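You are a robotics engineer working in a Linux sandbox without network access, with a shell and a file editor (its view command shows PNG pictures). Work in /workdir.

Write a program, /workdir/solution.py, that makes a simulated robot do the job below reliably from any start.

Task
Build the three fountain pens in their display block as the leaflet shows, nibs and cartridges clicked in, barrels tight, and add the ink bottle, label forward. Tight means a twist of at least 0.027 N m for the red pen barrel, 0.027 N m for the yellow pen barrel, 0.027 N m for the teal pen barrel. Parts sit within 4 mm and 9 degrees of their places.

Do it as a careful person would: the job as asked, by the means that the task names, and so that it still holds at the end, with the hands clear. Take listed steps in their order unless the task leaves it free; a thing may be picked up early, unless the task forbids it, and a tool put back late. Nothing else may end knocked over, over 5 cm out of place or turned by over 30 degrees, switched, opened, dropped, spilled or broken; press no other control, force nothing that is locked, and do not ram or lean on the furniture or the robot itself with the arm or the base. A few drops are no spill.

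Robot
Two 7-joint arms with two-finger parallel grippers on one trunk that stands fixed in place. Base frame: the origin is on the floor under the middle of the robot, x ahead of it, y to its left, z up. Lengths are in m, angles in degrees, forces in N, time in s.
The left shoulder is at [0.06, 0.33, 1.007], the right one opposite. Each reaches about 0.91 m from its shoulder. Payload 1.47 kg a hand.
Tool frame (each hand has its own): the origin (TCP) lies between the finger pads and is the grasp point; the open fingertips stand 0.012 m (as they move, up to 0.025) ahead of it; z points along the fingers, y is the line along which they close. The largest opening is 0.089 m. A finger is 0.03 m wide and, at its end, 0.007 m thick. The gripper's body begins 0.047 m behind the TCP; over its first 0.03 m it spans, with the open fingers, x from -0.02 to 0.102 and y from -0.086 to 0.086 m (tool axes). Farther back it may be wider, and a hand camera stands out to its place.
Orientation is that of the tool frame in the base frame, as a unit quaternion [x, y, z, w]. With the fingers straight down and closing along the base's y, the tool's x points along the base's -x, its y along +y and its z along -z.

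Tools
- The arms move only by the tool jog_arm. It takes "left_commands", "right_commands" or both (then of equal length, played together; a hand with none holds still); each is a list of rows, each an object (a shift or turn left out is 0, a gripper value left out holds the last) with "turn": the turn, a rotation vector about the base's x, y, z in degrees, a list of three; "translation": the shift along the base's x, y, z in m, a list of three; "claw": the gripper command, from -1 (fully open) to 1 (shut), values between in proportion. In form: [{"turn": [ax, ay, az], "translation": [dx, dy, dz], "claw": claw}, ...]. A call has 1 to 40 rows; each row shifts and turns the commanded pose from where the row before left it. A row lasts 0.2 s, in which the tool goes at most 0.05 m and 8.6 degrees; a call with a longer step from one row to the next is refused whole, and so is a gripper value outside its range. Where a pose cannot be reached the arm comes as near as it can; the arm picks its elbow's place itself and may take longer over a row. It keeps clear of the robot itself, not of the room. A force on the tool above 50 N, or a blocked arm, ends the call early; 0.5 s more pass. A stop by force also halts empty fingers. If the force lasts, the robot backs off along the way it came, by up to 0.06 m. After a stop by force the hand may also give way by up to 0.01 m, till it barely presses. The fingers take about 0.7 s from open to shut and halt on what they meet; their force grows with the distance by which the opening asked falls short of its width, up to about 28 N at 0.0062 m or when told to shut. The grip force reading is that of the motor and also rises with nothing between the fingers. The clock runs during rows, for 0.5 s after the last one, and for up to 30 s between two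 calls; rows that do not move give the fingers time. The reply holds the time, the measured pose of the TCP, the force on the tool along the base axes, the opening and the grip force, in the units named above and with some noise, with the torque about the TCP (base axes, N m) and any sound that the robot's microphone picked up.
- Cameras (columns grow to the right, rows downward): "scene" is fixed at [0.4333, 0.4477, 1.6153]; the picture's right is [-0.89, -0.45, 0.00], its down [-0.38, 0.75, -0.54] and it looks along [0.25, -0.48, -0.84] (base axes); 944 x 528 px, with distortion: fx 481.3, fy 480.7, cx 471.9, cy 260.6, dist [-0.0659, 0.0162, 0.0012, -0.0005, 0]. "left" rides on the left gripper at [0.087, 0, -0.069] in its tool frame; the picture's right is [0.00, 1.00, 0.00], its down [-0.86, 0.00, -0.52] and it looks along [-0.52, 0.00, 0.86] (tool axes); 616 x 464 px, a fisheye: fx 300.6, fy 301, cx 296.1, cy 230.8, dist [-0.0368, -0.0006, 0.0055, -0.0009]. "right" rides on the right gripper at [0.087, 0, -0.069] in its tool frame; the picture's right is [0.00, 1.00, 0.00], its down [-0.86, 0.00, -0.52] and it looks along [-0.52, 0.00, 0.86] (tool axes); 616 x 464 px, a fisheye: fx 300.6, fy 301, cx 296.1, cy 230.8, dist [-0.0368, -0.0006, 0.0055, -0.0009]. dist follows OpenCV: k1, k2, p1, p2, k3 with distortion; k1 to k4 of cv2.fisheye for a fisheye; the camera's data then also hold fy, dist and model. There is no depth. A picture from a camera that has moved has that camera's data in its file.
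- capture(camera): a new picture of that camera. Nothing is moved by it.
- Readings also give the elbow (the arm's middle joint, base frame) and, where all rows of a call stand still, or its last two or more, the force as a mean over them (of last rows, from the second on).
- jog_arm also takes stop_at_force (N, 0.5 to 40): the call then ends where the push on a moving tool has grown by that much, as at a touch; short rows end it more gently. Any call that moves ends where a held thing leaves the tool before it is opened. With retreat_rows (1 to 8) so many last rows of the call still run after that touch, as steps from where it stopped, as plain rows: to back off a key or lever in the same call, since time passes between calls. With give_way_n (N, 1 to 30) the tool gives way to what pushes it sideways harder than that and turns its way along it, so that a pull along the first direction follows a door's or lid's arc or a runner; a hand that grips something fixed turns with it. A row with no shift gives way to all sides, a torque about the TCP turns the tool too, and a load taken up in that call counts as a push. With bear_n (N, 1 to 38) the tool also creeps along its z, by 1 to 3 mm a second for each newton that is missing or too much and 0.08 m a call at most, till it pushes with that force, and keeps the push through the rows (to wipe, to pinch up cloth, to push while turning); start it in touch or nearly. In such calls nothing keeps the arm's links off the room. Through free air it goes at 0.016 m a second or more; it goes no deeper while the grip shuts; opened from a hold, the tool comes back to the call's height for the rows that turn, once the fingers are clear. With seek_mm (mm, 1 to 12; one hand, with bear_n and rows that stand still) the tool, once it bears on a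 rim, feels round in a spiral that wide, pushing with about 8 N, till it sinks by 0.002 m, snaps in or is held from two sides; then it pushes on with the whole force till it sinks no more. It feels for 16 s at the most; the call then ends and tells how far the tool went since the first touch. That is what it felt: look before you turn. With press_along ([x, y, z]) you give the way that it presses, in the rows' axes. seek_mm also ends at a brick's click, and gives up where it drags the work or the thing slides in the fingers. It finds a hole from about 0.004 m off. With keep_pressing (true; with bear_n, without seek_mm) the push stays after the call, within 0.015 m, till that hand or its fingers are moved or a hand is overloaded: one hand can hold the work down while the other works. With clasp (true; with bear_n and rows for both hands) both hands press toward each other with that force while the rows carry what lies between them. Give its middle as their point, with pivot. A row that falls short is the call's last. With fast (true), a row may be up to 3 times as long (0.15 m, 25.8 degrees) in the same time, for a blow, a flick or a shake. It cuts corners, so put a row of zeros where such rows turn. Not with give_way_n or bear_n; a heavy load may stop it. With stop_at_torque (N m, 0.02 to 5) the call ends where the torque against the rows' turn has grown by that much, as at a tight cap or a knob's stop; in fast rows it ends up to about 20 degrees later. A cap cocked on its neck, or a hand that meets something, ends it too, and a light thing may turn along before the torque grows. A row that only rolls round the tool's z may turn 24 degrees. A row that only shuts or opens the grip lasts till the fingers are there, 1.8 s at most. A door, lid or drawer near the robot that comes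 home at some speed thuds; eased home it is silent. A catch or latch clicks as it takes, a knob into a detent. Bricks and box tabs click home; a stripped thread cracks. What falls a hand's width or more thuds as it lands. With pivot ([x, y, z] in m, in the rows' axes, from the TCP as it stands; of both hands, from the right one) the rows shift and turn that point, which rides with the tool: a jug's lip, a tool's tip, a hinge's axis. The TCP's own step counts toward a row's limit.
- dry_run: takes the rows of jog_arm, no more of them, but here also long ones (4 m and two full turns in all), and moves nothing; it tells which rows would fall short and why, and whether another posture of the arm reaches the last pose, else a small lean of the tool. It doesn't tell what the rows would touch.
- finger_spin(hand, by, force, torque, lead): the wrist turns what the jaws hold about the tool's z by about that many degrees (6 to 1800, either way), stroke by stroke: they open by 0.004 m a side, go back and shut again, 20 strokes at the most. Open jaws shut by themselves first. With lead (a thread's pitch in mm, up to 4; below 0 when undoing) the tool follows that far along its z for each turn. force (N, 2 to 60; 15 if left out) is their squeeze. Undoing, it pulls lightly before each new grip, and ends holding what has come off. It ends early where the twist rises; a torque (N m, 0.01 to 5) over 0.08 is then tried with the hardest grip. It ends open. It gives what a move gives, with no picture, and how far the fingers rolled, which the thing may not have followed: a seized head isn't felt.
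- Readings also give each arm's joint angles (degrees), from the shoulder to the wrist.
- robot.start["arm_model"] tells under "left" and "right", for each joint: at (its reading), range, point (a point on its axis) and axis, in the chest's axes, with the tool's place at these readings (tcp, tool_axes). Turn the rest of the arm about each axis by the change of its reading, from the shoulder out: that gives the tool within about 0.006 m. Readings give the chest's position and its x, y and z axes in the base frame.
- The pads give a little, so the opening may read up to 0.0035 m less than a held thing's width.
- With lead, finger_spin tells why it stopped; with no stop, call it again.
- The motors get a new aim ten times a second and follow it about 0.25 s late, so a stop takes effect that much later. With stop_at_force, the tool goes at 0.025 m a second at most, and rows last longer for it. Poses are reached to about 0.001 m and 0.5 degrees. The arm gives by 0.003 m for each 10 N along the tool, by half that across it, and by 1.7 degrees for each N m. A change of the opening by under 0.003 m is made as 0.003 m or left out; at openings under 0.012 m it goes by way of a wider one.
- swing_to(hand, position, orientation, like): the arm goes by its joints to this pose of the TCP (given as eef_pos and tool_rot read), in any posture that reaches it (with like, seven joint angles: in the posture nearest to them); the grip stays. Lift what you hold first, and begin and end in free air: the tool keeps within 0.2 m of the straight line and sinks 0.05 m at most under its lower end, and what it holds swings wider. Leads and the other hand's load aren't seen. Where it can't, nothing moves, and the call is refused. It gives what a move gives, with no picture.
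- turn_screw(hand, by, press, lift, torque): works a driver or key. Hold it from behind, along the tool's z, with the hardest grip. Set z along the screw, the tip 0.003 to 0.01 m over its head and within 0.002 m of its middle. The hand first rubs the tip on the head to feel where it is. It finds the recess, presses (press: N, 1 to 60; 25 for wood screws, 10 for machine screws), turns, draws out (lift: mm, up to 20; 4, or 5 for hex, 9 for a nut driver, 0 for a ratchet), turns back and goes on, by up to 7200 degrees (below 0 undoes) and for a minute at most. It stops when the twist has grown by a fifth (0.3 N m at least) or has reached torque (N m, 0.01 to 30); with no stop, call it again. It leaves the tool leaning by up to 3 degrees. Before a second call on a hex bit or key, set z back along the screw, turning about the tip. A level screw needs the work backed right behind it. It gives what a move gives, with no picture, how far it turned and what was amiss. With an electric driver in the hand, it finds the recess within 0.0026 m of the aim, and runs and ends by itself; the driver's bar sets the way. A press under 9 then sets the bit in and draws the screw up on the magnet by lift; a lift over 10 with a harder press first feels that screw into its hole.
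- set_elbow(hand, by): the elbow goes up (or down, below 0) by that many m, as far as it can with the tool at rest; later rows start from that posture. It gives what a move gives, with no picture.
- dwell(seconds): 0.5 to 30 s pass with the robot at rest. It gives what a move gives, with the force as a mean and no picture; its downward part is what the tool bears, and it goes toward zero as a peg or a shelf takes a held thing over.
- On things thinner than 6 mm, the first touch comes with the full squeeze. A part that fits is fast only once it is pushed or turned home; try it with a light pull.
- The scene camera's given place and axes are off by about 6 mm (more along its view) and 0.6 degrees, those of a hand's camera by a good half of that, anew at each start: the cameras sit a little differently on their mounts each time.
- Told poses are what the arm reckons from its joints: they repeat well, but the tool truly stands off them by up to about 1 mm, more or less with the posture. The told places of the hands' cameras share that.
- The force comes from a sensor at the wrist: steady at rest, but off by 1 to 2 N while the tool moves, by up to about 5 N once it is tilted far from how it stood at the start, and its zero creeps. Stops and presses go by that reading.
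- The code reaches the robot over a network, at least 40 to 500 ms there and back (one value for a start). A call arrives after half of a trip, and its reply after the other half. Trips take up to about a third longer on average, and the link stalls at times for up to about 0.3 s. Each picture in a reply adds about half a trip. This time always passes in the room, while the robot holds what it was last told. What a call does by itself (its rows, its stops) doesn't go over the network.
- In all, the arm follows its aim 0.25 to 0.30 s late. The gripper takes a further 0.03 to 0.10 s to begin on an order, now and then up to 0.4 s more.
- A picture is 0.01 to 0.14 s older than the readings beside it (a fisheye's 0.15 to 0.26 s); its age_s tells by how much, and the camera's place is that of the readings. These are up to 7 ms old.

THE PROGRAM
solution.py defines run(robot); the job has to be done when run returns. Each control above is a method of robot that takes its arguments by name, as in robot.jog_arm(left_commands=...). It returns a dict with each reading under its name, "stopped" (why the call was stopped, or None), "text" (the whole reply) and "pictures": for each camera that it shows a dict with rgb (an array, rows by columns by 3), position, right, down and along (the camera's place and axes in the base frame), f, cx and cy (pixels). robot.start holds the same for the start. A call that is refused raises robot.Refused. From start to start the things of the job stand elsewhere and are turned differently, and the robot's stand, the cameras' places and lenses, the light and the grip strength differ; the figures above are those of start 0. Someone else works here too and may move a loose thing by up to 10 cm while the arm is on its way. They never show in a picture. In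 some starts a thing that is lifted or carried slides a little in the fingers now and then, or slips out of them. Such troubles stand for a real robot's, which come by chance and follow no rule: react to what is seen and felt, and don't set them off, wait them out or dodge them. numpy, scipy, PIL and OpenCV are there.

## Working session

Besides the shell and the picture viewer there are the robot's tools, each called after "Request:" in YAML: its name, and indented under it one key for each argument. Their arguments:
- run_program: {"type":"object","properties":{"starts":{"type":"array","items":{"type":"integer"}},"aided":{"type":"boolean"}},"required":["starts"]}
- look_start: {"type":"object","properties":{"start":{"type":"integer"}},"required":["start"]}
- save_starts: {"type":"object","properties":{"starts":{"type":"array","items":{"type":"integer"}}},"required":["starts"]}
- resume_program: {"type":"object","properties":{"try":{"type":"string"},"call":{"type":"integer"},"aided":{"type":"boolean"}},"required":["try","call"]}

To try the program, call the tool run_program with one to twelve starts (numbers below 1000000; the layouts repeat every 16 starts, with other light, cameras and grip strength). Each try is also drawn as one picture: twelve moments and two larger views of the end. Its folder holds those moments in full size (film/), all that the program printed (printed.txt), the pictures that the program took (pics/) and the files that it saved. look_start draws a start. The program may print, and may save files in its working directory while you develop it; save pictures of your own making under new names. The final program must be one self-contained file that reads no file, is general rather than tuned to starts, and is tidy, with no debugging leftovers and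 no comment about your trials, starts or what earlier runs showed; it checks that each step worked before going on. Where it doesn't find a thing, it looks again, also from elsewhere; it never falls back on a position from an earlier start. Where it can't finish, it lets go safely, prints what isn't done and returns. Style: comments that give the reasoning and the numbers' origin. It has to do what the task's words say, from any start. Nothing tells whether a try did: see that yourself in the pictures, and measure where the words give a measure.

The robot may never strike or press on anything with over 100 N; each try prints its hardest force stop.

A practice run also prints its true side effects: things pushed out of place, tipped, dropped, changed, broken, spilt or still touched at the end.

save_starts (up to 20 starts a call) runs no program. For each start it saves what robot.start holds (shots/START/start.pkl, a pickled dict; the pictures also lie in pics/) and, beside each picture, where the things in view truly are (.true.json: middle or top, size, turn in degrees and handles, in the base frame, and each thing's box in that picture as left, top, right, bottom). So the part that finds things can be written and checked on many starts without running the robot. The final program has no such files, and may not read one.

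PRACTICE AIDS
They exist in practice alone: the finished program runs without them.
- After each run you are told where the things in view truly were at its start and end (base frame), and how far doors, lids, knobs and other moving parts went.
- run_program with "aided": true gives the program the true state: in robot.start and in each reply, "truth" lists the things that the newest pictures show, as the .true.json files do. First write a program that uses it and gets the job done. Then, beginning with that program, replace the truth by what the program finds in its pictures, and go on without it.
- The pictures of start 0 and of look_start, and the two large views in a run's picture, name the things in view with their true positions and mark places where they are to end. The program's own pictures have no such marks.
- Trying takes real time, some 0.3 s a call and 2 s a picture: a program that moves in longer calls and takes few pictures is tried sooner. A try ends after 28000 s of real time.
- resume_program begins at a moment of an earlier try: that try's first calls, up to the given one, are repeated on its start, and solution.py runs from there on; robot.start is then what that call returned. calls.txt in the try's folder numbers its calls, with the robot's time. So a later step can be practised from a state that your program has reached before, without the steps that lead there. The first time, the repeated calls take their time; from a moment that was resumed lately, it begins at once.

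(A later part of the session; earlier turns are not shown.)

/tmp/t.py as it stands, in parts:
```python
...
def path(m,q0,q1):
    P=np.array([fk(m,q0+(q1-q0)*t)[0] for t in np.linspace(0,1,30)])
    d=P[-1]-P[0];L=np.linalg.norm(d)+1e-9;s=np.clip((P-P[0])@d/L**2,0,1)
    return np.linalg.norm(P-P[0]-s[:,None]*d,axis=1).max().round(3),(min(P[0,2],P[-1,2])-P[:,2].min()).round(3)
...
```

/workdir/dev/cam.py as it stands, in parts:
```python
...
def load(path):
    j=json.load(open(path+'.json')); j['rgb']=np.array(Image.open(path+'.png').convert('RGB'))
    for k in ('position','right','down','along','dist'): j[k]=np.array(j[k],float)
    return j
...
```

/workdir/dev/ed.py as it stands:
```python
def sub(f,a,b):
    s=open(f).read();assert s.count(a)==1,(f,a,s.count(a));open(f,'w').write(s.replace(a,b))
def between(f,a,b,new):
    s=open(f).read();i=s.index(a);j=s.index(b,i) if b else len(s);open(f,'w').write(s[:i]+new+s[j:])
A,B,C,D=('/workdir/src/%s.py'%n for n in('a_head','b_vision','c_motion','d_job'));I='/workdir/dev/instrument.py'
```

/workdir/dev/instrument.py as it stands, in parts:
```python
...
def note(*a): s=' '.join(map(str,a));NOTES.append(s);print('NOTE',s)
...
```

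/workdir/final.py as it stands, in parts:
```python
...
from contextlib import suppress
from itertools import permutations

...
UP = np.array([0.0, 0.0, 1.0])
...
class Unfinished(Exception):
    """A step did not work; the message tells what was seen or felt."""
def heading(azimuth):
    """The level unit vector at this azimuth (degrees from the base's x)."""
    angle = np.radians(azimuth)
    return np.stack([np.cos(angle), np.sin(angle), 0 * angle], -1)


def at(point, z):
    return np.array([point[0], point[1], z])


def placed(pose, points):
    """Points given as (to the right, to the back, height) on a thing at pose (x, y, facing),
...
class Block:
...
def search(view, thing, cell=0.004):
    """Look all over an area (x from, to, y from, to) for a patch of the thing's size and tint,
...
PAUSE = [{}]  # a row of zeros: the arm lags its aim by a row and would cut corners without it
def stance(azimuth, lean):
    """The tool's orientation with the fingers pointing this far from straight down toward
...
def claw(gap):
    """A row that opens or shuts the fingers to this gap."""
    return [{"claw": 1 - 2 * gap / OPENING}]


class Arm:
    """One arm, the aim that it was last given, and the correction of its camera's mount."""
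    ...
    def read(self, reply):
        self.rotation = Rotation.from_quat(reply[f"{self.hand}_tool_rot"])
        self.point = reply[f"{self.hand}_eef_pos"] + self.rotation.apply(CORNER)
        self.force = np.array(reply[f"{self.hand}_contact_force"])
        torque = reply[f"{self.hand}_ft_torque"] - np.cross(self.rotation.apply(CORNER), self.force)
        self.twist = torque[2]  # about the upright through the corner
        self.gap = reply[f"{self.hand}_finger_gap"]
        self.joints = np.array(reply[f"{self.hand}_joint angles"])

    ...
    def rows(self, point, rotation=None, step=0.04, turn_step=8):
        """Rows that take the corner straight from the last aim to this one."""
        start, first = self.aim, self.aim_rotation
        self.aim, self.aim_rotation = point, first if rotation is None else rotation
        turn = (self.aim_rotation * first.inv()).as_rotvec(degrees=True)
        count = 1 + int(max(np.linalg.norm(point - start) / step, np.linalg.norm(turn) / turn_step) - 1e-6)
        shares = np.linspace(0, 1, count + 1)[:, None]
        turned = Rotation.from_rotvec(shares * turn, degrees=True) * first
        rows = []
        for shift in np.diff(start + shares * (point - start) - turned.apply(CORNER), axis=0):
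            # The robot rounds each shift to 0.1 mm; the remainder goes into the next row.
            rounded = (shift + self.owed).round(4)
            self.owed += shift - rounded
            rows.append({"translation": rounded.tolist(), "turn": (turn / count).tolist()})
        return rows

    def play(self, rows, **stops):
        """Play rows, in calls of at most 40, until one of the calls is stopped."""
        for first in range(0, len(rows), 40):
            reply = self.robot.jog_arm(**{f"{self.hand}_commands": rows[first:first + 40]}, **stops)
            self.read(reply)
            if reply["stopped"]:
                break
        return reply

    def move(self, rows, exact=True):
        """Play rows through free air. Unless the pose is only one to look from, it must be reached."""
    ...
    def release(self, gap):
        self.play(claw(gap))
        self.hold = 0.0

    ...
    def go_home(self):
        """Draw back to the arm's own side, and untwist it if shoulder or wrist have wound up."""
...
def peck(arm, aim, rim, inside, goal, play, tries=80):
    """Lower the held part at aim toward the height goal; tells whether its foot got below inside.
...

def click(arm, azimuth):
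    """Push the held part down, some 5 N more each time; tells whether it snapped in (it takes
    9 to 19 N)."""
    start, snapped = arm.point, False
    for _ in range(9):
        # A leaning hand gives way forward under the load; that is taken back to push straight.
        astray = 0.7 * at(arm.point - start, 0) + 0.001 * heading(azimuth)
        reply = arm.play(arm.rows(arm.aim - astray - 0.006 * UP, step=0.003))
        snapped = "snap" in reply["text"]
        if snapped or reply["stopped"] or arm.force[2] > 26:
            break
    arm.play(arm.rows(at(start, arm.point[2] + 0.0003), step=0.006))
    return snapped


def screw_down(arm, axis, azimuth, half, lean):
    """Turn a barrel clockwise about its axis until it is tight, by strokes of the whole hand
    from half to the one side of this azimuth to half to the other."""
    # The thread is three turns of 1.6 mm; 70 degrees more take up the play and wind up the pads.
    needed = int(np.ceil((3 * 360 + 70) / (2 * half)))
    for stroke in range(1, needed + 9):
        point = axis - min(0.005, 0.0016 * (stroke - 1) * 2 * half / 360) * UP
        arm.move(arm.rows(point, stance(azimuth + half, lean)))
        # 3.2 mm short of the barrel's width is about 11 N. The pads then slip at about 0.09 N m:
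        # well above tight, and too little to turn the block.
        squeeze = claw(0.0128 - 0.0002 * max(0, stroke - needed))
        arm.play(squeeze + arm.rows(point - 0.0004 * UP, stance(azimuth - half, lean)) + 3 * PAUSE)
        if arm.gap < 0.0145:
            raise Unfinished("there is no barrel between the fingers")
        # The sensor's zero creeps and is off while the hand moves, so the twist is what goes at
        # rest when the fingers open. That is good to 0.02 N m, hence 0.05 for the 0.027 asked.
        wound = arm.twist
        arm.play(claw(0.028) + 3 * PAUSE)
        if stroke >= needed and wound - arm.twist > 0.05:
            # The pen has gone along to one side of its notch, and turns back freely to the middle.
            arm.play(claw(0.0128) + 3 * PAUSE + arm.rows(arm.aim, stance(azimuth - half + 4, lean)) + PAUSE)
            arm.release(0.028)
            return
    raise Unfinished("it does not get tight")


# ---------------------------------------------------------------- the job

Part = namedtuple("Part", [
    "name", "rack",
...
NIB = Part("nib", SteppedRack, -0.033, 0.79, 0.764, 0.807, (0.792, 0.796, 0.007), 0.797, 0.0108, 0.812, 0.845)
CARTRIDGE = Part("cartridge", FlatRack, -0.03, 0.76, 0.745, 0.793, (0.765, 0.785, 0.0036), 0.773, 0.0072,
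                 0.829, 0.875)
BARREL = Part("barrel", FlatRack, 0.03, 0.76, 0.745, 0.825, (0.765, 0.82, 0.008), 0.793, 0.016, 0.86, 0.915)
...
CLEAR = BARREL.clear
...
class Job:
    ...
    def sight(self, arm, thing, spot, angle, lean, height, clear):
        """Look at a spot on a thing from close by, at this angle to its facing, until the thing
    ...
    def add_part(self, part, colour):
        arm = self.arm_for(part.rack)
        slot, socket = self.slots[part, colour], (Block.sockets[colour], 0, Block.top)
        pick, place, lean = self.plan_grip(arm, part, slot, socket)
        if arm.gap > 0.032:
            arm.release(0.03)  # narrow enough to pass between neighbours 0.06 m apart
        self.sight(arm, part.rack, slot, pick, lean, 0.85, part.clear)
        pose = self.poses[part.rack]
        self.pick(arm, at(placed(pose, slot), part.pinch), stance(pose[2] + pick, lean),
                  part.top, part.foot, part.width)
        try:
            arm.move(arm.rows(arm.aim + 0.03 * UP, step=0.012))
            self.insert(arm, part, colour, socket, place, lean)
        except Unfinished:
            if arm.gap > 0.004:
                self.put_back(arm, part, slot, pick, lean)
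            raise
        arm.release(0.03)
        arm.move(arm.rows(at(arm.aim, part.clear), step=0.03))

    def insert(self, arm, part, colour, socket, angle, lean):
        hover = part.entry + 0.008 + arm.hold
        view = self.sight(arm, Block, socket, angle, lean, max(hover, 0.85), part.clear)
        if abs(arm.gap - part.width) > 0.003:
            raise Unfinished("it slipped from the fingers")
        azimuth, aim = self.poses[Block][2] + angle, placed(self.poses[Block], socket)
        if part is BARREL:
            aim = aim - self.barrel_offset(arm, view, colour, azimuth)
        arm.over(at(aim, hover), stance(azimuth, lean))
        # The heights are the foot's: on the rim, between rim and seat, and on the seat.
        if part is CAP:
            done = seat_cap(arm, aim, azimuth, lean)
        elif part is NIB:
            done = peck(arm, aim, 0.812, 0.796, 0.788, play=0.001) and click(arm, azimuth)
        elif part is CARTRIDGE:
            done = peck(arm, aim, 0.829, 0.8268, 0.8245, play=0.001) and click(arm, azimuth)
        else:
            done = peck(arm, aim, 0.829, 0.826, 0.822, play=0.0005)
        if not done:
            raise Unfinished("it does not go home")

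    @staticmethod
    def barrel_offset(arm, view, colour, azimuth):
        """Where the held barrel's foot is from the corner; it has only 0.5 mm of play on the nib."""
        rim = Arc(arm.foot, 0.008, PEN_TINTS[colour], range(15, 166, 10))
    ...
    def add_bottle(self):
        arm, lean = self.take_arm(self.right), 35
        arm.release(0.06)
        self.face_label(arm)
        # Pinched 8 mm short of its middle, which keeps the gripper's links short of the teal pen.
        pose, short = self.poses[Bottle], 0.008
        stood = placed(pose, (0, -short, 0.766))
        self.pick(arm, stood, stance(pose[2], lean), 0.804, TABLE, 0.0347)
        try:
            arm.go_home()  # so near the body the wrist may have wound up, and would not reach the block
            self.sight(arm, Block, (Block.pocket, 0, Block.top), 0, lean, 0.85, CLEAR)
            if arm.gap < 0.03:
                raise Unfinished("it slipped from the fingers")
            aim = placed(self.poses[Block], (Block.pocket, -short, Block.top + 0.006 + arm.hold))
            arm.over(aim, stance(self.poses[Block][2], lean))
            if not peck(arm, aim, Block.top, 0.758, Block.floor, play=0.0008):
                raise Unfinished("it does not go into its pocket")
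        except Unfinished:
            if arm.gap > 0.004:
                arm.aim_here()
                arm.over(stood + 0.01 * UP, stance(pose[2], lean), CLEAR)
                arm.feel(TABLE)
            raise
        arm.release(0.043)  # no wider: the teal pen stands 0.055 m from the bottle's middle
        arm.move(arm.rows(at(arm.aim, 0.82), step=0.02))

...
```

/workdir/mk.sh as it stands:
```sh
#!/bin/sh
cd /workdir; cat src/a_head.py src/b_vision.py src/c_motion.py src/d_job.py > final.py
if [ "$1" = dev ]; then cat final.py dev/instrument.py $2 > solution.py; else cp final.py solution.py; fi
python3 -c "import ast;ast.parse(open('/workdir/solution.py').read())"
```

```bash
cd /workdir; grep -o " g 0.01[0-9]* [0-9.]*" runs/035_start55/log.txt | awk '{printf "%s/%s ",$2,$3; if(NR%5==0)print ""}'; awk "/===== teal cap/{f=1;next} /=====/{f=0} f" runs/032_start49/log.txt | grep "feel\|LOC\|NOTE\|seat_cap [lr]" | cut -c17-130 | head -70
```

```text
0.016/8.2 0.016/7.7 0.016/8.0 0.016/8.0 0.016/7.6 
0.016/7.7 0.016/7.9 0.016/7.3 0.016/7.3 0.016/7.8 
0.016/9.4 0.016/9.8 0.016/9.5 0.016/9.3 0.016/9.7 
0.016/10.1 0.016/10.5 0.016/10.6 0.016/10.4 0.016/10.6 
0.016/10.4 0.016/10.0 0.016/10.3 0.016/10.5 0.016/10.5 
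0.016/10.1 0.016/10.1 0.016/10.4 0.016/10.0 0.016/11.0 
0.016/11.8 0.016/12.0 0.016/11.9 0.016/12.5 0.016/11.6 
0.016/9.1 0.016/9.9 0.016/9.8 0.016/10.2 0.016/9.6 
0.016/13.7 0.016/13.1 0.016/12.9 0.016/12.4 0.016/13.3 
0.016/7.6 0.016/7.8 0.016/7.2 0.016/7.6 0.016/7.2 
Rack True [  0.617    0.2388 -13.1775] err [ 2.  -2.2 -0.2]
el l 60.7 p [0.6601 0.2898 0.7899] foot 0.7899 e [ 0.1 -0.6 -0.1] F [0.4, -0.1, -0.2] M [0.0, 0.06, -0.02] g 0.029
rue [ 0.7914 -0.0089 11.4414] err [ 0.4  0.1 -0.6]
seat_cap l 69.4 p [ 0.7973 -0.0386  0.8265] foot 0.7804 e [ 0.  -0.1  0.3] F [0.1, 0.0, -0.2] M [0.0, 0.01, 0.02] 
seat_cap/peck/feel l 71.2 p [ 0.7981 -0.0391  0.813 ] foot 0.7669 e [ 0.9 -0.6 14.9] F [0.4, -0.6, -0.3] M [0.02, 
seat_cap/peck/feel l 74.4 p [ 0.7981 -0.0389  0.8109] foot 0.7648 e [ 0.9 -0.9 12.8] F [0.5, -1.0, -0.6] M [-0.04,
seat_cap/peck/feel l 77.5 p [ 0.7976 -0.0385  0.8137] foot 0.7676 e [ 0.8 -0.7 15.6] F [0.7, -1.1, 0.1] M [-0.08, 
seat_cap/peck/feel l 80.3 p [ 0.797  -0.0382  0.8142] foot 0.7681 e [ 0.9  0.4 16.1] F [1.8, -0.8, 0.4] M [-0.03, 
seat_cap/peck/feel l 83.3 p [ 0.7982 -0.0382  0.8093] foot 0.7632 e [ 0.2 -1.1 11.2] F [0.1, -0.3, -0.1] M [-0.04,
seat_cap/peck/feel l 86.4 p [ 0.7974 -0.0391  0.8115] foot 0.7654 e [ 1.   0.6 13.4] F [2.5, 0.0, -0.7] M [0.06, -
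seat_cap/peck/feel l 89.4 p [ 0.7968 -0.0378  0.8145] foot 0.7684 e [ 0.4 -1.  16.4] F [0.8, -1.4, 0.2] M [-0.09, 
seat_cap/peck/feel l 92.2 p [ 0.7985 -0.0376  0.8147] foot 0.7686 e [ 0.3 -1.3 16.6] F [0.3, -1.6, 0.5] M [-0.12, 
seat_cap/peck/feel l 95.0 p [ 0.7971 -0.0386  0.8134] foot 0.7673 e [ 1.6 -0.1 15.3] F [2.1, -1.0, -0.7] M [-0.02,
seat_cap/peck/feel l 98.1 p [ 0.7966 -0.0381  0.8142] foot 0.7681 e [ 1.1 -0.8 16.1] F [0.6, -1.3, -0.3] M [-0.02,
seat_cap l 100.3 p [ 0.7969 -0.0408  0.8242] foot 0.7781 e [-0.1 -0.1  1.1] F [0.2, -0.1, 0.0] M [0.02, 0.03, 0.01
seat_cap/peck/feel l 101.9 p [ 0.7977 -0.0396  0.8131] foot 0.7670 e [ 0.7  1.2 15. ] F [1.6, 0.6, 0.5] M [0.05, -
seat_cap/peck/feel l 105.2 p [ 0.798  -0.0379  0.8073] foot 0.7612 e [0.5 0.4 9.2] F [1.0, -0.2, -1.0] M [0.03, -0
seat_cap/peck/feel l 106.5 p [ 0.798  -0.0378  0.8069] foot 0.7608 e [0.6 0.4 8.8] F [0.5, 0.2, -0.2] M [0.05, 0.0
seat_cap/peck/feel l 109.8 p [ 0.7988 -0.0379  0.8081] foot 0.7620 e [ 0.2  0.5 10. ] F [0.8, 0.0, -0.5] M [0.01, 
seat_cap/peck/feel l 113.0 p [ 0.7974 -0.0379  0.8086] foot 0.7625 e [-0.1 -0.7 10.5] F [2.1, -1.9, -1.1] M [-0.08
seat_cap/peck/feel l 117.3 p [ 0.7983 -0.0377  0.8079] foot 0.7618 e [-0.1 -0.7  9.8] F [0.8, -1.0, -0.4] M [-0.05
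seat_cap/peck/feel l 121.7 p [ 0.7987 -0.038   0.808 ] foot 0.7619 e [0.7 1.  9.9] F [0.7, 0.3, -0.5] M [-0.01, -0
seat_cap/peck/feel l 124.9 p [ 0.798  -0.0381  0.8082] foot 0.7621 e [ 0.8  0.8 10.1] F [0.7, -0.1, 0.1] M [0.04, 
seat_cap/peck/feel l 128.3 p [ 0.798 -0.038  0.808] foot 0.7619 e [ 0.3 -1.4  9.9] F [0.6, -0.8, -0.2] M [-0.01, 0
seat_cap/peck/feel l 131.5 p [ 0.7973 -0.0381  0.8106] foot 0.7645 e [ 0.5 -1.  12.5] F [0.1, -0.4, -0.1] M [-0.05
seat_cap/peck/feel l 134.7 p [ 0.7994 -0.0387  0.8104] foot 0.7643 e [ 0.8  0.5 12.3] F [0.7, 0.3, 0.7] M [-0.03, 
seat_cap/peck/feel l 137.8 p [ 0.7991 -0.0379  0.8088] foot 0.7627 e [ 0.2 -1.3 10.7] F [1.0, -1.0, -0.9] M [-0.05
seat_cap/peck/feel l 141.1 p [ 0.798  -0.0382  0.8081] foot 0.7620 e [ 0.5  1.3 10. ] F [2.0, 0.6, -1.1] M [0.09, 
seat_cap/peck/feel l 144.4 p [ 0.7973 -0.0383  0.8088] foot 0.7627 e [ 0.9 -0.2 10.7] F [0.4, -0.2, 0.8] M [0.04, 
seat_cap/peck/feel l 147.6 p [ 0.7978 -0.0378  0.8083] foot 0.7622 e [ 0.4 -1.2 10.2] F [2.0, -2.5, -1.0] M [-0.13
seat_cap/peck/feel l 150.7 p [ 0.7993 -0.0369  0.8144] foot 0.7683 e [ 0.9 -0.7 16.3] F [0.3, -1.5, 0.3] M [-0.09,
seat_cap/peck/feel l 153.6 p [ 0.7971 -0.0383  0.8105] foot 0.7644 e [ 0.6 -1.1 12.4] F [1.0, -0.4, -0.5] M [-0.04
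seat_cap/peck/feel l 156.8 p [ 0.799  -0.0393  0.8107] foot 0.7646 e [ 0.7  0.4 12.6] F [0.6, 0.3, 0.7] M [0.02, 0
seat_cap/peck/feel l 159.9 p [ 0.7969 -0.038   0.8115] foot 0.7654 e [-0.2 -1.3 13.4] F [0.7, -1.4, -0.3] M [-0.09
seat_cap/peck/feel l 163.1 p [ 0.7975 -0.0381  0.8084] foot 0.7623 e [ 0.6  1.2 10.3] F [2.3, 0.7, -0.1] M [0.08, 
seat_cap/peck/feel l 166.1 p [ 0.797  -0.0373  0.8145] foot 0.7684 e [-0.9 -1.1 16.4] F [0.1, -1.6, 0.3] M [-0.09,
seat_cap/peck/feel l 168.8 p [ 0.7995 -0.038   0.8147] foot 0.7686 e [-0.5 -0.3 16.6] F [-1.1, -0.2, 0.1] M [-0.03
seat_cap/peck/feel l 171.7 p [ 0.7966 -0.0385  0.8101] foot 0.7640 e [ 0.6  0.5 12. ] F [2.9, -0.4, -1.1] M [-0.03
seat_cap/peck/feel l 175.0 p [ 0.7983 -0.0395  0.8115] foot 0.7654 e [ 0.7  0.4 13.4] F [1.4, 0.3, 0.7] M [0.09, -
seat_cap/peck/feel l 177.9 p [ 0.7972 -0.0373  0.8145] foot 0.7684 e [ 0.1 -1.4 16.4] F [0.0, -2.1, 0.6] M [-0.1, 
seat_cap/peck/feel l 180.8 p [ 0.7968 -0.0382  0.813 ] foot 0.7669 e [ 1.1 -0.9 14.9] F [1.4, -1.1, -0.5] M [-0.07
seat_cap/peck/feel l 184.9 p [ 0.7987 -0.0373  0.8133] foot 0.7672 e [-0.1 -1.5 15.2] F [-0.2, -2.2, -0.3] M [-0.1
seat_cap/peck/feel l 187.9 p [ 0.7965 -0.0378  0.8134] foot 0.7673 e [ 0.1 -1.5 15.3] F [1.5, -1.9, -0.8] M [-0.13
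seat_cap/peck/feel l 190.9 p [ 0.7976 -0.0377  0.8134] foot 0.7673 e [-0.1 -2.1 15.3] F [0.2, -2.5, -0.6] M [-0.18
seat_cap/peck/feel l 194.2 p [ 0.7994 -0.0395  0.8138] foot 0.7677 e [-1.  -0.8 15.7] F [-0.4, -0.1, 0.3] M [0.01,
seat_cap/peck/feel l 197.2 p [ 0.7971 -0.0388  0.8111] foot 0.7650 e [ 0.3  0.6 13. ] F [-0.2, 1.0, 0.2] M [0.07, 
seat_cap/peck/feel l 200.2 p [ 0.8   -0.038  0.816] foot 0.7699 e [-0.2 -0.9 17.9] F [-0.6, -0.1, 0.2] M [0.02, 0.
seat_cap/peck/feel l 202.9 p [ 0.7996 -0.0364  0.8154] foot 0.7693 e [ 0.  -0.2 17.3] F [-0.5, 0.2, 0.2] M [-0.01,
seat_cap/peck/feel l 205.7 p [ 0.7978 -0.0394  0.8126] foot 0.7665 e [-0.2  1.  14.5] F [0.2, 0.9, -0.3] M [0.06, 
seat_cap/peck/feel l 209.0 p [ 0.7984 -0.0377  0.8073] foot 0.7612 e [ 0.2 -1.   9.2] F [2.1, -2.4, -1.0] M [-0.12
seat_cap/peck/feel l 212.1 p [ 0.7967 -0.0384  0.813 ] foot 0.7669 e [ 1.3 -0.4 14.9] F [1.0, -0.3, -0.4] M [-0.03
seat_cap/peck/feel l 215.1 p [ 0.7965 -0.0379  0.8128] foot 0.7667 e [ 0.6 -1.4 14.7] F [2.4, -2.4, -1.2] M [-0.16
seat_cap/peck/feel l 218.4 p [ 0.7979 -0.0391  0.8114] foot 0.7653 e [ 1.3  0.9 13.3] F [1.2, 0.8, 0.5] M [0.04, -
seat_cap/peck/feel l 221.6 p [ 0.7986 -0.0368  0.8143] foot 0.7682 e [ 0.5 -1.3 16.2] F [0.2, -1.8, 0.5] M [-0.12,
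seat_cap/peck/feel l 224.3 p [ 0.7966 -0.0377  0.8134] foot 0.7673 e [-0.4 -1.9 15.3] F [0.5, -2.3, -0.7] M [-0.15
seat_cap/peck/feel l 227.4 p [ 0.7991 -0.0398  0.8142] foot 0.7681 e [ 0.2  0.7 16.1] F [-0.2, 0.7, 0.1] M [0.09, 
seat_cap/peck/feel l 230.3 p [ 0.7965 -0.0389  0.8121] foot 0.7660 e [ 0.7  0.7 14. ] F [1.1, 0.6, -0.5] M [0.08, 
teal cap add_part it does not go home
Rack True [  0.6171   0.239  -13.2522] err [ 2.1 -2.  -0.3]
k/peck/feel l 239.4 p [0.6598 0.2906 0.8033] foot 0.7572 e [-0.3  0.1 13.2] F [-0.2, -0.1, -0.4] M [0.02, -0.02, 0
k/peck/feel l 242.0 p [0.6604 0.2902 0.8037] foot 0.7576 e [-0.6 -0.3 13.6] F [-0.1, -0.1, -0.2] M [0.03, 0.0, 0.0
k/peck/feel l 245.2 p [0.6601 0.2917 0.7944] foot 0.7483 e [-0.1 -0.3  4.3] F [-0.2, -0.6, 0.4] M [0.04, 0.02, 0.0
Rack True [  0.618    0.2395 -13.376 ] err [ 2.  -0.5 -0.4]
el l 257.8 p [0.6611 0.2912 0.7904] foot 0.7904 e [0.1 0.3 0.4] F [0.1, -0.2, 0.1] M [0.03, 0.03, 0.0] g 0.0305 0.
rue [ 0.7916 -0.0097 11.4093] err [ 0.6 -0.7  0.4]
seat_cap l 266.2 p [ 0.7977 -0.0389  0.8255] foot 0.7802 e [0.1 0.2 0.1] F [-0.2, -0.1, -0.2] M [0.01, -0.02, 0.01
seat_cap/peck/feel l 268.4 p [ 0.7977 -0.0391  0.7969] foot 0.7516 e [ 0.1 -0.1 -0.4] F [-0.2, -0.2, -0.1] M [0.05
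```

```bash
cd /workdir; cat > dev/feet.py <<'E'
import sys,re
key=sys.argv[1]
for f in sys.argv[2:]:
    step='';s=''
    for l in list(open(f+'/log.txt'))+['===== x y z']:
        if l.startswith('====='):
            if s and key in step: print(f[5:],step,s)
            step=' '.join(l.split()[1:3]);s=''
        elif 'peck/feel' in l.split(' ')[0]: s+=(' p' if 'put_back' in l else ' ')+re.search(r'foot 0\.(\d+)',l)[1][1:]
        elif l.startswith('NOTE'): s+=' |'
        elif l.split(' ')[0].endswith('seat_cap'): s+=' T'
E
python3 dev/feet.py cap runs/032* | cut -c1-420; grep -n -B8 "NOTE" runs/032_start59/log.txt | cut -c1-160 | head -40;  grep -B3 -A3 "NOTE" runs/032_start61/log.txt | cut -c1-220
```

```text
032_start49 teal cap  T 669 648 676 681 632 654 684 686 673 681 T 670 612 608 620 625 618 619 621 619 645 643 627 620 627 622 683 644 646 654 623 684 686 640 654 684 669 672 673 673 677 650 699 693 665 612 669 667 653 682 673 681 660 | p572 p576 p483 T 516
032_start49 yellow cap  T 654 676 673 641 676 683 581 581 527
032_start49 red cap  T 649 656 676 673 674 663 680 647 673 694 T 679 659 682 703 679 637 703 681 642 682 T 680 571 547
032_start51 teal cap  T 607 578 670 670 579 671 670 663 644 523
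032_start51 yellow cap  T 579 579 578 577 671 579 579 581 529
032_start51 red cap  T 666 577 577 669 684 520
032_start52 teal cap  T 659 665 525
032_start52 yellow cap  T 660 684 672 668 706 684 527
032_start52 red cap  T 665 576 576 523
032_start54 teal cap  T 676 518
032_start54 yellow cap  T 670 691 685 668 697 579 579 673 537
032_start54 red cap  T 577 577 676 579 577 575 523
032_start55 teal cap  T 576 576 669 670 676 520
032_start55 yellow cap  T 524
032_start55 red cap  T 514
032_start56 teal cap  T 575 532
032_start56 yellow cap  T 583 580 521
032_start56 red cap  T 520
032_start57 teal cap  T 578 578 579 579 578 581 601 683 681 516
032_start57 yellow cap  T 672 680 665 688 669 695 682 681 697 719 T 684 667 683 682 689 720 686 686 685 693 T 689 647 650 689 689 702 605 578 678 670 550
032_start57 red cap  T 581 581 578 521
032_start58 teal cap  T 683 681 689 578 578 529
032_start58 yellow cap  T 680 674 698 580 580 672 693 579 689 579 684 581 581 580 582 675 682 697 648 695 660 580 589 685 684 659 705 674 707 581 699 683 670 694 711 719 686 582 680 578 580 637 708 679 | p482 T 668 681 673 689 689 579 579 578 525
032_start58 red cap  T 673 696 669 685 677 525
032_start59 teal cap  T 669 527
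032_start59 yellow cap  T 522
032_start59 red cap  T 582 582 684 520
032_start60 teal cap  T 523
032_start60 yellow cap  T 578 578 679 578 526
032_start60 red cap  T 545
032_start61 teal cap  T 580 580 580 526
032_start61 yellow cap  T 578 578 687 573 582 522
032_start61 red cap  T 582 582 672 521
032_start63 teal cap  T 670 524
032_start63 yellow cap  T 639 623 637 694 680 686 675 691 698 707 T 673 693 660 687 679 704 708 657 721 719 T 669 690 690 680 711 686 631 690 697 719 T 642 668 696 668 686 672 685 697 686 717 T 708 659 648 663 682 664 694 664 682 700 | p442 T 580 580 671 580 522
032_start63 red cap  T 582 582 681 518
41-  SEARCH FlatRack [ 0.7118 -0.2795 -6.6684] 0.91
42-  LOC 16 FlatRack True [ 0.7118 -0.2795 -6.6684] err [ 0.8 -0.5 -0.7]
43-survey/read_colours/sight/stand_off r 53.2 p [ 0.5779 -0.2633  0.8597] foot 0.8597 e [-0.4  0.5 -0.3] F [-0.4, 0.2, -0.9] M [-0.04, -0.13, -0.07] g 0.0887 0.
44-  SEARCH FlatRack [ 0.7073 -0.2793 -6.6514] 0.65
45-  LOC 17 FlatRack True [ 0.7073 -0.2793 -6.6514] err [-3.7 -0.3 -0.7]
46-survey/read_colours/sight/stand_off r 54.6 p [ 0.5741 -0.2639  0.8597] foot 0.8597 e [ 0.3 -0.3 -0.3] F [-0.8, 0.3, -1.0] M [-0.03, -0.19, -0.05] g 0.0887 0.
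47-  SEARCH FlatRack [ 0.712  -0.2798 -6.6726] 0.89
48-  LOC 18 FlatRack True [ 0.712  -0.2798 -6.6726] err [ 1.  -0.8 -0.7]
49:NOTE UNFINISHED rack of barrels and cartridges survey two looks at the rack of barrels and cartridges do not agree
add_bottle/pick/feel r 974.9 p [ 0.5773 -0.0977  0.7659] foot 0.7659 e [ 0.1  0.3 -0.1] F [0.0, -0.7, 1.2] M [0.07, 0.08, 0.05] g 0.0604 0.1 q [-128  -28  154  134    1  -13   20]  
add_bottle/pick r 976.7 p [ 0.5774 -0.0981  0.7663] foot 0.7663 e [0.2 0.  0.3] F [0.1, -0.6, 1.1] M [0.03, 0.07, 0.04] g 0.0348 27.1 q [-128  -28  154  134    1  -13   20]  
add_bottle/go_home r 980.7 p [ 0.5549 -0.2995  0.9948] foot 0.9685 e [-0.1  0.5 -0.2] F [0.3, 0.1, 0.2] M [0.02, 0.09, 0.01] g 0.0348 26.3 q [-103   25  115  123  -33   52   28]  
NOTE REFUSED swing_to it found no way there; nothing moved
add_bottle/sight/stand_off r 984.6 p [ 0.6311 -0.1081  0.8495] foot 0.8232 e [-0.4 -0.3 -0.5] F [0.1, 0.2, 0.2] M [-0.02, 0.09, -0.03] g 0.0348 27.2 q [-114  -26  138  123   23    6    5]  
  SEARCH Block [ 0.7116 -0.0153  4.5554] 0.62
  LOC 43 Block True [ 0.7116 -0.0153  4.5554] err [ 0.6 -0.3 -0.4]
```

```bash
cd /workdir; python3 - <<'E'
import pickle,glob,json
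for f in sorted(glob.glob('runs/032*/log.pkl'))+sorted(glob.glob('runs/025*/log.pkl')):
    L=pickle.load(open(f,'rb'))
    b=[l['truth']['square ink bottle'] for l in L if 'bottle' in l['step']][0];k=L[-1]['truth']['pen display block'];r=L[-1]['truth']['rackR']
    print(f[5:16],b['centre'][:2],b['yaw']+90,k['centre'][:2],k['yaw']+90,r['centre'][:2],r['yaw']+90)
L=pickle.load(open('runs/032_start49/log.pkl','rb'));print(L[-1]['truth']['red ink cartridge'])
L=pickle.load(open('runs/032_start56/log.pkl','rb'));print(L[-1]['truth']['square ink bottle'])
E
ls runs/032_start49/pics | tail -30 | tr '\n' ' '
```

```text
032_start49 [0.607, -0.105] 18.0 [0.791, -0.009] 12.0 [0.696, -0.256] 6.0
032_start51 [0.555, -0.118] 1.0 [0.739, 0.003] 27.0 [0.725, -0.294] -29.0
032_start52 [0.574, -0.187] 35.0 [0.696, 0.024] -6.0 [0.768, -0.249] -9.0
032_start54 [0.57, -0.24] 10.0 [0.767, -0.022] -23.0 [0.74, -0.277] 21.0
032_start55 [0.6, -0.116] -6.0 [0.777, -0.014] -12.0 [0.73, -0.304] 13.0
032_start56 [0.56, -0.081] 45.0 [0.696, -0.015] 24.0 [0.771, -0.314] -15.0
032_start57 [0.562, -0.156] 52.0 [0.723, 0.003] 12.0 [0.703, -0.257] 1.0
032_start58 [0.55, -0.202] 13.0 [0.696, -0.012] -7.0 [0.75, -0.261] -15.0
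032_start59 [0.572, -0.232] 4.0 [0.749, -0.017] -3.0 [0.71, -0.278] -7.0
032_start60 [0.574, -0.195] 26.0 [0.699, -0.007] 26.0 [0.706, -0.291] -13.0
032_start61 [0.586, -0.099] 12.0 [0.711, -0.015] 5.0 [0.72, -0.264] 10.0
032_start63 [0.586, -0.254] 20.0 [0.762, -0.009] 26.0 [0.717, -0.262] -20.0
025_start32 [0.578, -0.17] 32.0 [0.775, 0.008] -4.0 [0.729, -0.276] 6.0
025_start37 [0.575, -0.245] 41.0 [0.792, 0.004] -12.0 [0.728, -0.304] -17.0
025_start38 [0.57, -0.24] 10.0 [0.767, -0.022] -23.0 [0.74, -0.28] 22.0
025_start42 [0.55, -0.202] 13.0 [0.696, -0.012] -7.0 [0.75, -0.265] -14.0
{'name': 'red ink cartridge', 'centre': [0.702, 0.037, 0.764], 'size': [0.007, 0.007, 0.048], 'yaw': -46.0, 'tilt': 0, 'foot_top_z': [0.74, 0.788]}
{'name': 'square ink bottle', 'centre': [0.573, -0.06, 0.757], 'size': [0.035, 0.035, 0.061], 'yaw': -62.0, 'tilt': 90, 'foot_top_z': [0.74, 0.775]}
373_right.json 373_right.png 382_right.json 382_right.png 390_right.json 390_right.png 396_right.json 396_right.png 408_right.json 408_right.png 414_right.json 414_right.png 432_right.json 432_right.png 438_right.json 438_right.png 480_left.json 480_left.png 537_right.json 537_right.png 543_right.json 543_right.png 569_right.json 569_right.png 629_right.json 629_right.png 631_right.json 631_right.png 638_right.json 638_right.png 
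```

```bash
cd /workdir; python3 - <<'E'
import pickle,glob,cv2,numpy as np
fs=sorted(glob.glob('runs/032_start49/pics/*_right.png'));print(fs[-16:])
ims=[cv2.imread('runs/032_start49/pics/%s_right.png'%n) for n in ('373','382','396','414')]
cv2.imwrite('pics/m.png',np.vstack([np.hstack(ims[:2]),np.hstack(ims[2:])]))
E
```

```text
['runs/032_start49/pics/360_right.png', 'runs/032_start49/pics/367_right.png', 'runs/032_start49/pics/373_right.png', 'runs/032_start49/pics/382_right.png', 'runs/032_start49/pics/390_right.png', 'runs/032_start49/pics/396_right.png', 'runs/032_start49/pics/408_right.png', 'runs/032_start49/pics/414_right.png', 'runs/032_start49/pics/432_right.png', 'runs/032_start49/pics/438_right.png', 'runs/032_start49/pics/537_right.png', 'runs/032_start49/pics/543_right.png', 'runs/032_start49/pics/569_right.png', 'runs/032_start49/pics/629_right.png', 'runs/032_start49/pics/631_right.png', 'runs/032_start49/pics/638_right.png']
```

View /workdir/pics/m.png

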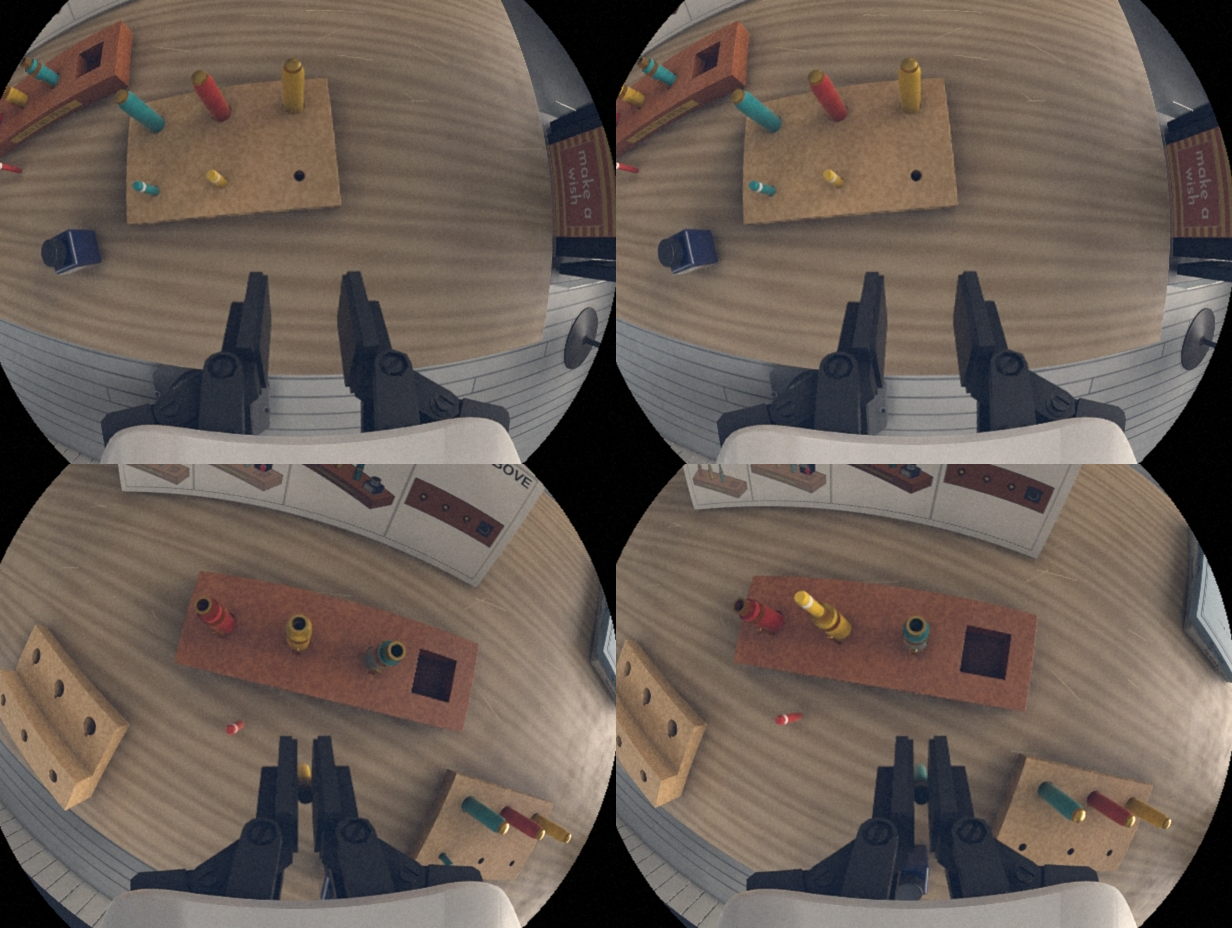

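```bash
cd /workdir; python3 - <<'E'
import sys;sys.path.insert(0,'dev')
from ed import *
between(C,'def click(','def screw_down(','''def click(arm, azimuth):
    """Push the held part down, some 5 N more each time; tells whether it snapped in. Pushed
    straight it takes 9 to 15 N; if it holds out, it is let go to right itself, and taken anew."""
    for most in (16, 21, 26, 26):
        start, snapped = arm.point, False
        for _ in range(9):
            # A leaning hand gives way forward under the load; that is taken back to push straight.
            astray = 0.7 * at(arm.point - start, 0) + 0.001 * heading(azimuth)
            reply = arm.play(arm.rows(arm.aim - astray - 0.006 * UP, step=0.003))
            snapped = "snap" in reply["text"]
            if snapped or reply["stopped"] or arm.force[2] > most:
                break
        arm.play(arm.rows(at(start, arm.point[2] + 0.0003), step=0.006))
        if snapped:
            return True
        arm.play(claw(0.02) + claw(0))
    return False


''')
between(C,'def screw_down(',None,'''def screw_down(arm, axis, azimuth, half, lean):
    """Turn a barrel clockwise about its axis, by strokes of the whole hand from half to the one
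    side of this azimuth to half to the other; tells whether it got tight."""
    # The thread is three turns of 1.6 mm; 70 degrees more take up the play and wind up the pads.
    needed = int(np.ceil((3 * 360 + 70) / (2 * half)))
    asked, tight = BARREL.width - 0.0032, False
    for stroke in range(1, needed + 9):
        point = axis - min(0.005, 0.0016 * (stroke - 1) * 2 * half / 360) * UP
        arm.move(arm.rows(point, stance(azimuth + half, lean)))
        arm.play(claw(asked) + arm.rows(point - 0.0004 * UP, stance(azimuth - half, lean)) + 3 * PAUSE)
        if arm.gap < 0.0145:
            raise Unfinished("there is no barrel between the fingers")
        # Squeezing with 11 to 16 N, the pads slip at 0.07 to 0.13 N m: well above tight, and too
        # little to turn the block. Grippers differ, so the gap is led by the force (4.5 N a mm).
        asked += 0.7 * (arm.squeeze - np.clip(12 + stroke - needed, 11, 16)) / 4500
        # The sensor's zero creeps and is off while the hand moves, so the twist is what goes at
        # rest when the fingers open. That is good to 0.02 N m, hence 0.05 for the 0.027 asked.
        wound = arm.twist
        arm.play(claw(0.028) + 3 * PAUSE)
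        tight = stroke >= needed and wound - arm.twist > 0.05
        if tight:
            break
    # The pen has gone along till its clip is wedged in the notch, and turns back freely.
    arm.play(claw(asked) + 3 * PAUSE + arm.rows(arm.aim, stance(azimuth - half + 4, lean)) + PAUSE)
    arm.release(0.028)
    return tight


''')
sub(C,'''        self.gap = reply[f"{self.hand}_finger_gap"]
''','''        self.gap, self.squeeze = reply[f"{self.hand}_finger_gap"], reply[f"{self.hand}_grasp_force"]
''')
sub(D,'''        screw_down(arm, axis, azimuth, half, lean)
        arm.move(arm.rows(at(axis, arm.aim[2]), stance(azimuth, lean)) + arm.rows(at(axis, CLEAR), step=0.03))
''','''        tight = screw_down(arm, axis, azimuth, half, lean)
        arm.move(arm.rows(at(axis, arm.aim[2]), stance(azimuth, lean)) + arm.rows(at(axis, CLEAR), step=0.03))
        if not tight:
            raise Unfinished("it does not get tight")
''')
E
cat > dev/x1.py <<'E'


def _run(robot):
    a=Arm(robot,'right')
    rows=a.rows(a.aim+[0,0,0.03])+a.rows(a.aim+[0.5,0,0],step=0.1)
    r=robot.dry_run(right_commands=rows);note({k:v for k,v in r.items() if k!='pictures'})
    r=robot.dry_run(right_commands=rows[:1]);note({k:v for k,v in r.items() if k!='pictures'})
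    open('t.txt','w').write(str(NOTES))
E
./mk.sh dev dev/x1.py
```

```text
(no output)
```

Request:
resume_program:
  try: "032_start56"
  call: 142
  aided: false

```text
start 56: the program ran to its end; ended at 216 s after 2 calls; force stops 0; side effects: wj pen red ink is still touched; picture: runs/036_start56/film.png
truly, at the start (base frame, m): pen display block middle [0.696, -0.015, 0.756], turned -66.0 degrees; red pen cap middle [0.691, 0.27, 0.775], turned -63.0 degrees; yellow pen cap middle [0.718, 0.216, 0.775], turned -63.0 degrees; teal pen cap middle [0.664, 0.323, 0.775], turned -63.0 degrees; square ink bottle middle [0.56, -0.081, 0.77], turned -45.0 degrees; red nib unit middle [0.663, 0.188, 0.785], turned -63.0 degrees; red ink cartridge middle [0.701, -0.354, 0.769], turned -113.0 degrees; red pen barrel middle [0.78, -0.322, 0.785], turned -113.0 degrees; yellow nib unit middle [0.609, 0.295, 0.785], turned -63.0 degrees; yellow ink cartridge middle [0.724, -0.298, 0.769], turned -113.0 degrees; yellow pen barrel middle [0.756, -0.377, 0.785], turned -113.0 degrees; teal nib unit middle [0.636, 0.242, 0.785], turned -63.0 degrees; teal ink cartridge middle [0.748, -0.243, 0.769], turned -113.0 degrees; teal pen barrel middle [0.803, -0.267, 0.785], turned -113.0 degrees
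truly, at the end (base frame, m): pen display block middle [0.696, -0.015, 0.756], turned -66.0 degrees; red pen cap middle [0.658, 0.067, 0.781], turned -67.0 degrees; yellow pen cap middle [0.682, 0.012, 0.781], turned -68.0 degrees; teal pen cap middle [0.707, -0.043, 0.781], turned -67.0 degrees; square ink bottle middle [0.56, -0.081, 0.77], turned -45.0 degrees; red nib unit middle [0.659, 0.067, 0.808], turned -66.0 degrees; red ink cartridge middle [0.66, 0.067, 0.849], turned -76.0 degrees; red pen barrel middle [0.78, -0.323, 0.785], turned -113.0 degrees; yellow nib unit middle [0.683, 0.012, 0.808], turned -69.0 degrees; yellow ink cartridge middle [0.724, -0.3, 0.769], turned -113.0 degrees; yellow pen barrel middle [0.757, -0.378, 0.785], turned -113.0 degrees; teal nib unit middle [0.708, -0.042, 0.808], turned -66.0 degrees; teal ink cartridge middle [0.747, -0.245, 0.769], turned -113.0 degrees; teal pen barrel middle [0.803, -0.268, 0.785], turned -113.0 degrees; pen parts rack middle [0.665, 0.257, 0.765], turned -63.0 degrees; leaflet middle [0.997, 0.039, 0.873], turned -101.0 degrees
{'stopped': None, 'text': 'right hand would fall short: row 3, 4, 5, 6 (row 3: the arm is stretched; short by 0.067 m and 0.0 degrees; no clear posture reaches the last pose from here)', 'right hand would fall short': 'row 3, 4, 5, 6 (row 3: the arm is stretched; short by 0.067 m and 0.0 degrees; no
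{'stopped': None, 'text': 'every row is in reach', 'every row is in reach': ''} NOTE {'stopped': None, 'text': 'every row is in reach', 'every row is in reach': ''}
```

```bash
cd /workdir; python3 - <<'E'
import sys;sys.path.insert(0,'dev')
from ed import *
sub(A,'from itertools','from copy import copy\nfrom itertools')
sub(C,'self.owed += shift - rounded','self.owed = self.owed + shift - rounded')
sub(C,'''    def play(self''','''    def could_follow(self, *poses):
        """Whether the arm could go through these poses from the posture that it has."""
        twin = copy(self)
        rows = [row for pose in poses for row in twin.rows(*pose, step=0.05, turn_step=20)]
        return "fall short" not in self.robot.dry_run(**{f"{self.hand}_commands": rows})["text"]

    def play(self''')
sub(D,'''            arm.go_home()  # so near the body the wrist may have wound up, and would not reach the block
            self.sight(arm, Block, (Block.pocket, 0, Block.top), 0, lean, 0.85, CLEAR)
''','''            # Glass is carried only just above the block. But so near the body the wrist may have
            # wound up and not get there; at home it unwinds.
            low, block = Block.top + 0.013, self.poses[Block]
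            way = [placed(block, (Block.pocket, back, z + arm.hold))
                   for back, z in ((-0.08, low), (0, low), (0, Block.floor))]
            if not arm.could_follow((at(stood, way[0][2]), None), *((point, stance(block[2], lean)) for point in way)):
                print('via home')
                arm.go_home()
            self.sight(arm, Block, (Block.pocket, 0, Block.top), 0, lean, low + arm.hold, low)
''')
sub(D,'''        elif part is NIB:
            done = peck(arm, aim, 0.812, 0.796, 0.788, play=0.001) and click(arm, azimuth)
        elif part is CARTRIDGE:
            done = peck(arm, aim, 0.829, 0.8268, 0.8245, play=0.001) and click(arm, azimuth)
        else:
            done = peck(arm, aim, 0.829, 0.826, 0.822, play=0.0005)
        if not done:
            raise Unfinished("it does not go home")
''','''        elif part is NIB:
            done = peck(arm, aim, 0.812, 0.796, 0.788, play=0.001)
        elif part is CARTRIDGE:
            done = peck(arm, aim, 0.829, 0.8268, 0.8245, play=0.001)
        else:
            done = peck(arm, aim, 0.829, 0.826, 0.822, play=0.0005)
        if not done:
            raise Unfinished("it does not go in")
        if part in (NIB, CARTRIDGE) and not click(arm, azimuth):
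            arm.release(0.03)  # drawn out again, it would bring the pen along
            raise Unfinished("it does not click")
''')
sub(D,'''            if arm.gap > 0.004:
                self.put_back''','''            if arm.hold and arm.gap > 0.004:
                self.put_back''')
E
./mk.sh dev
```

```text
(no output)
```

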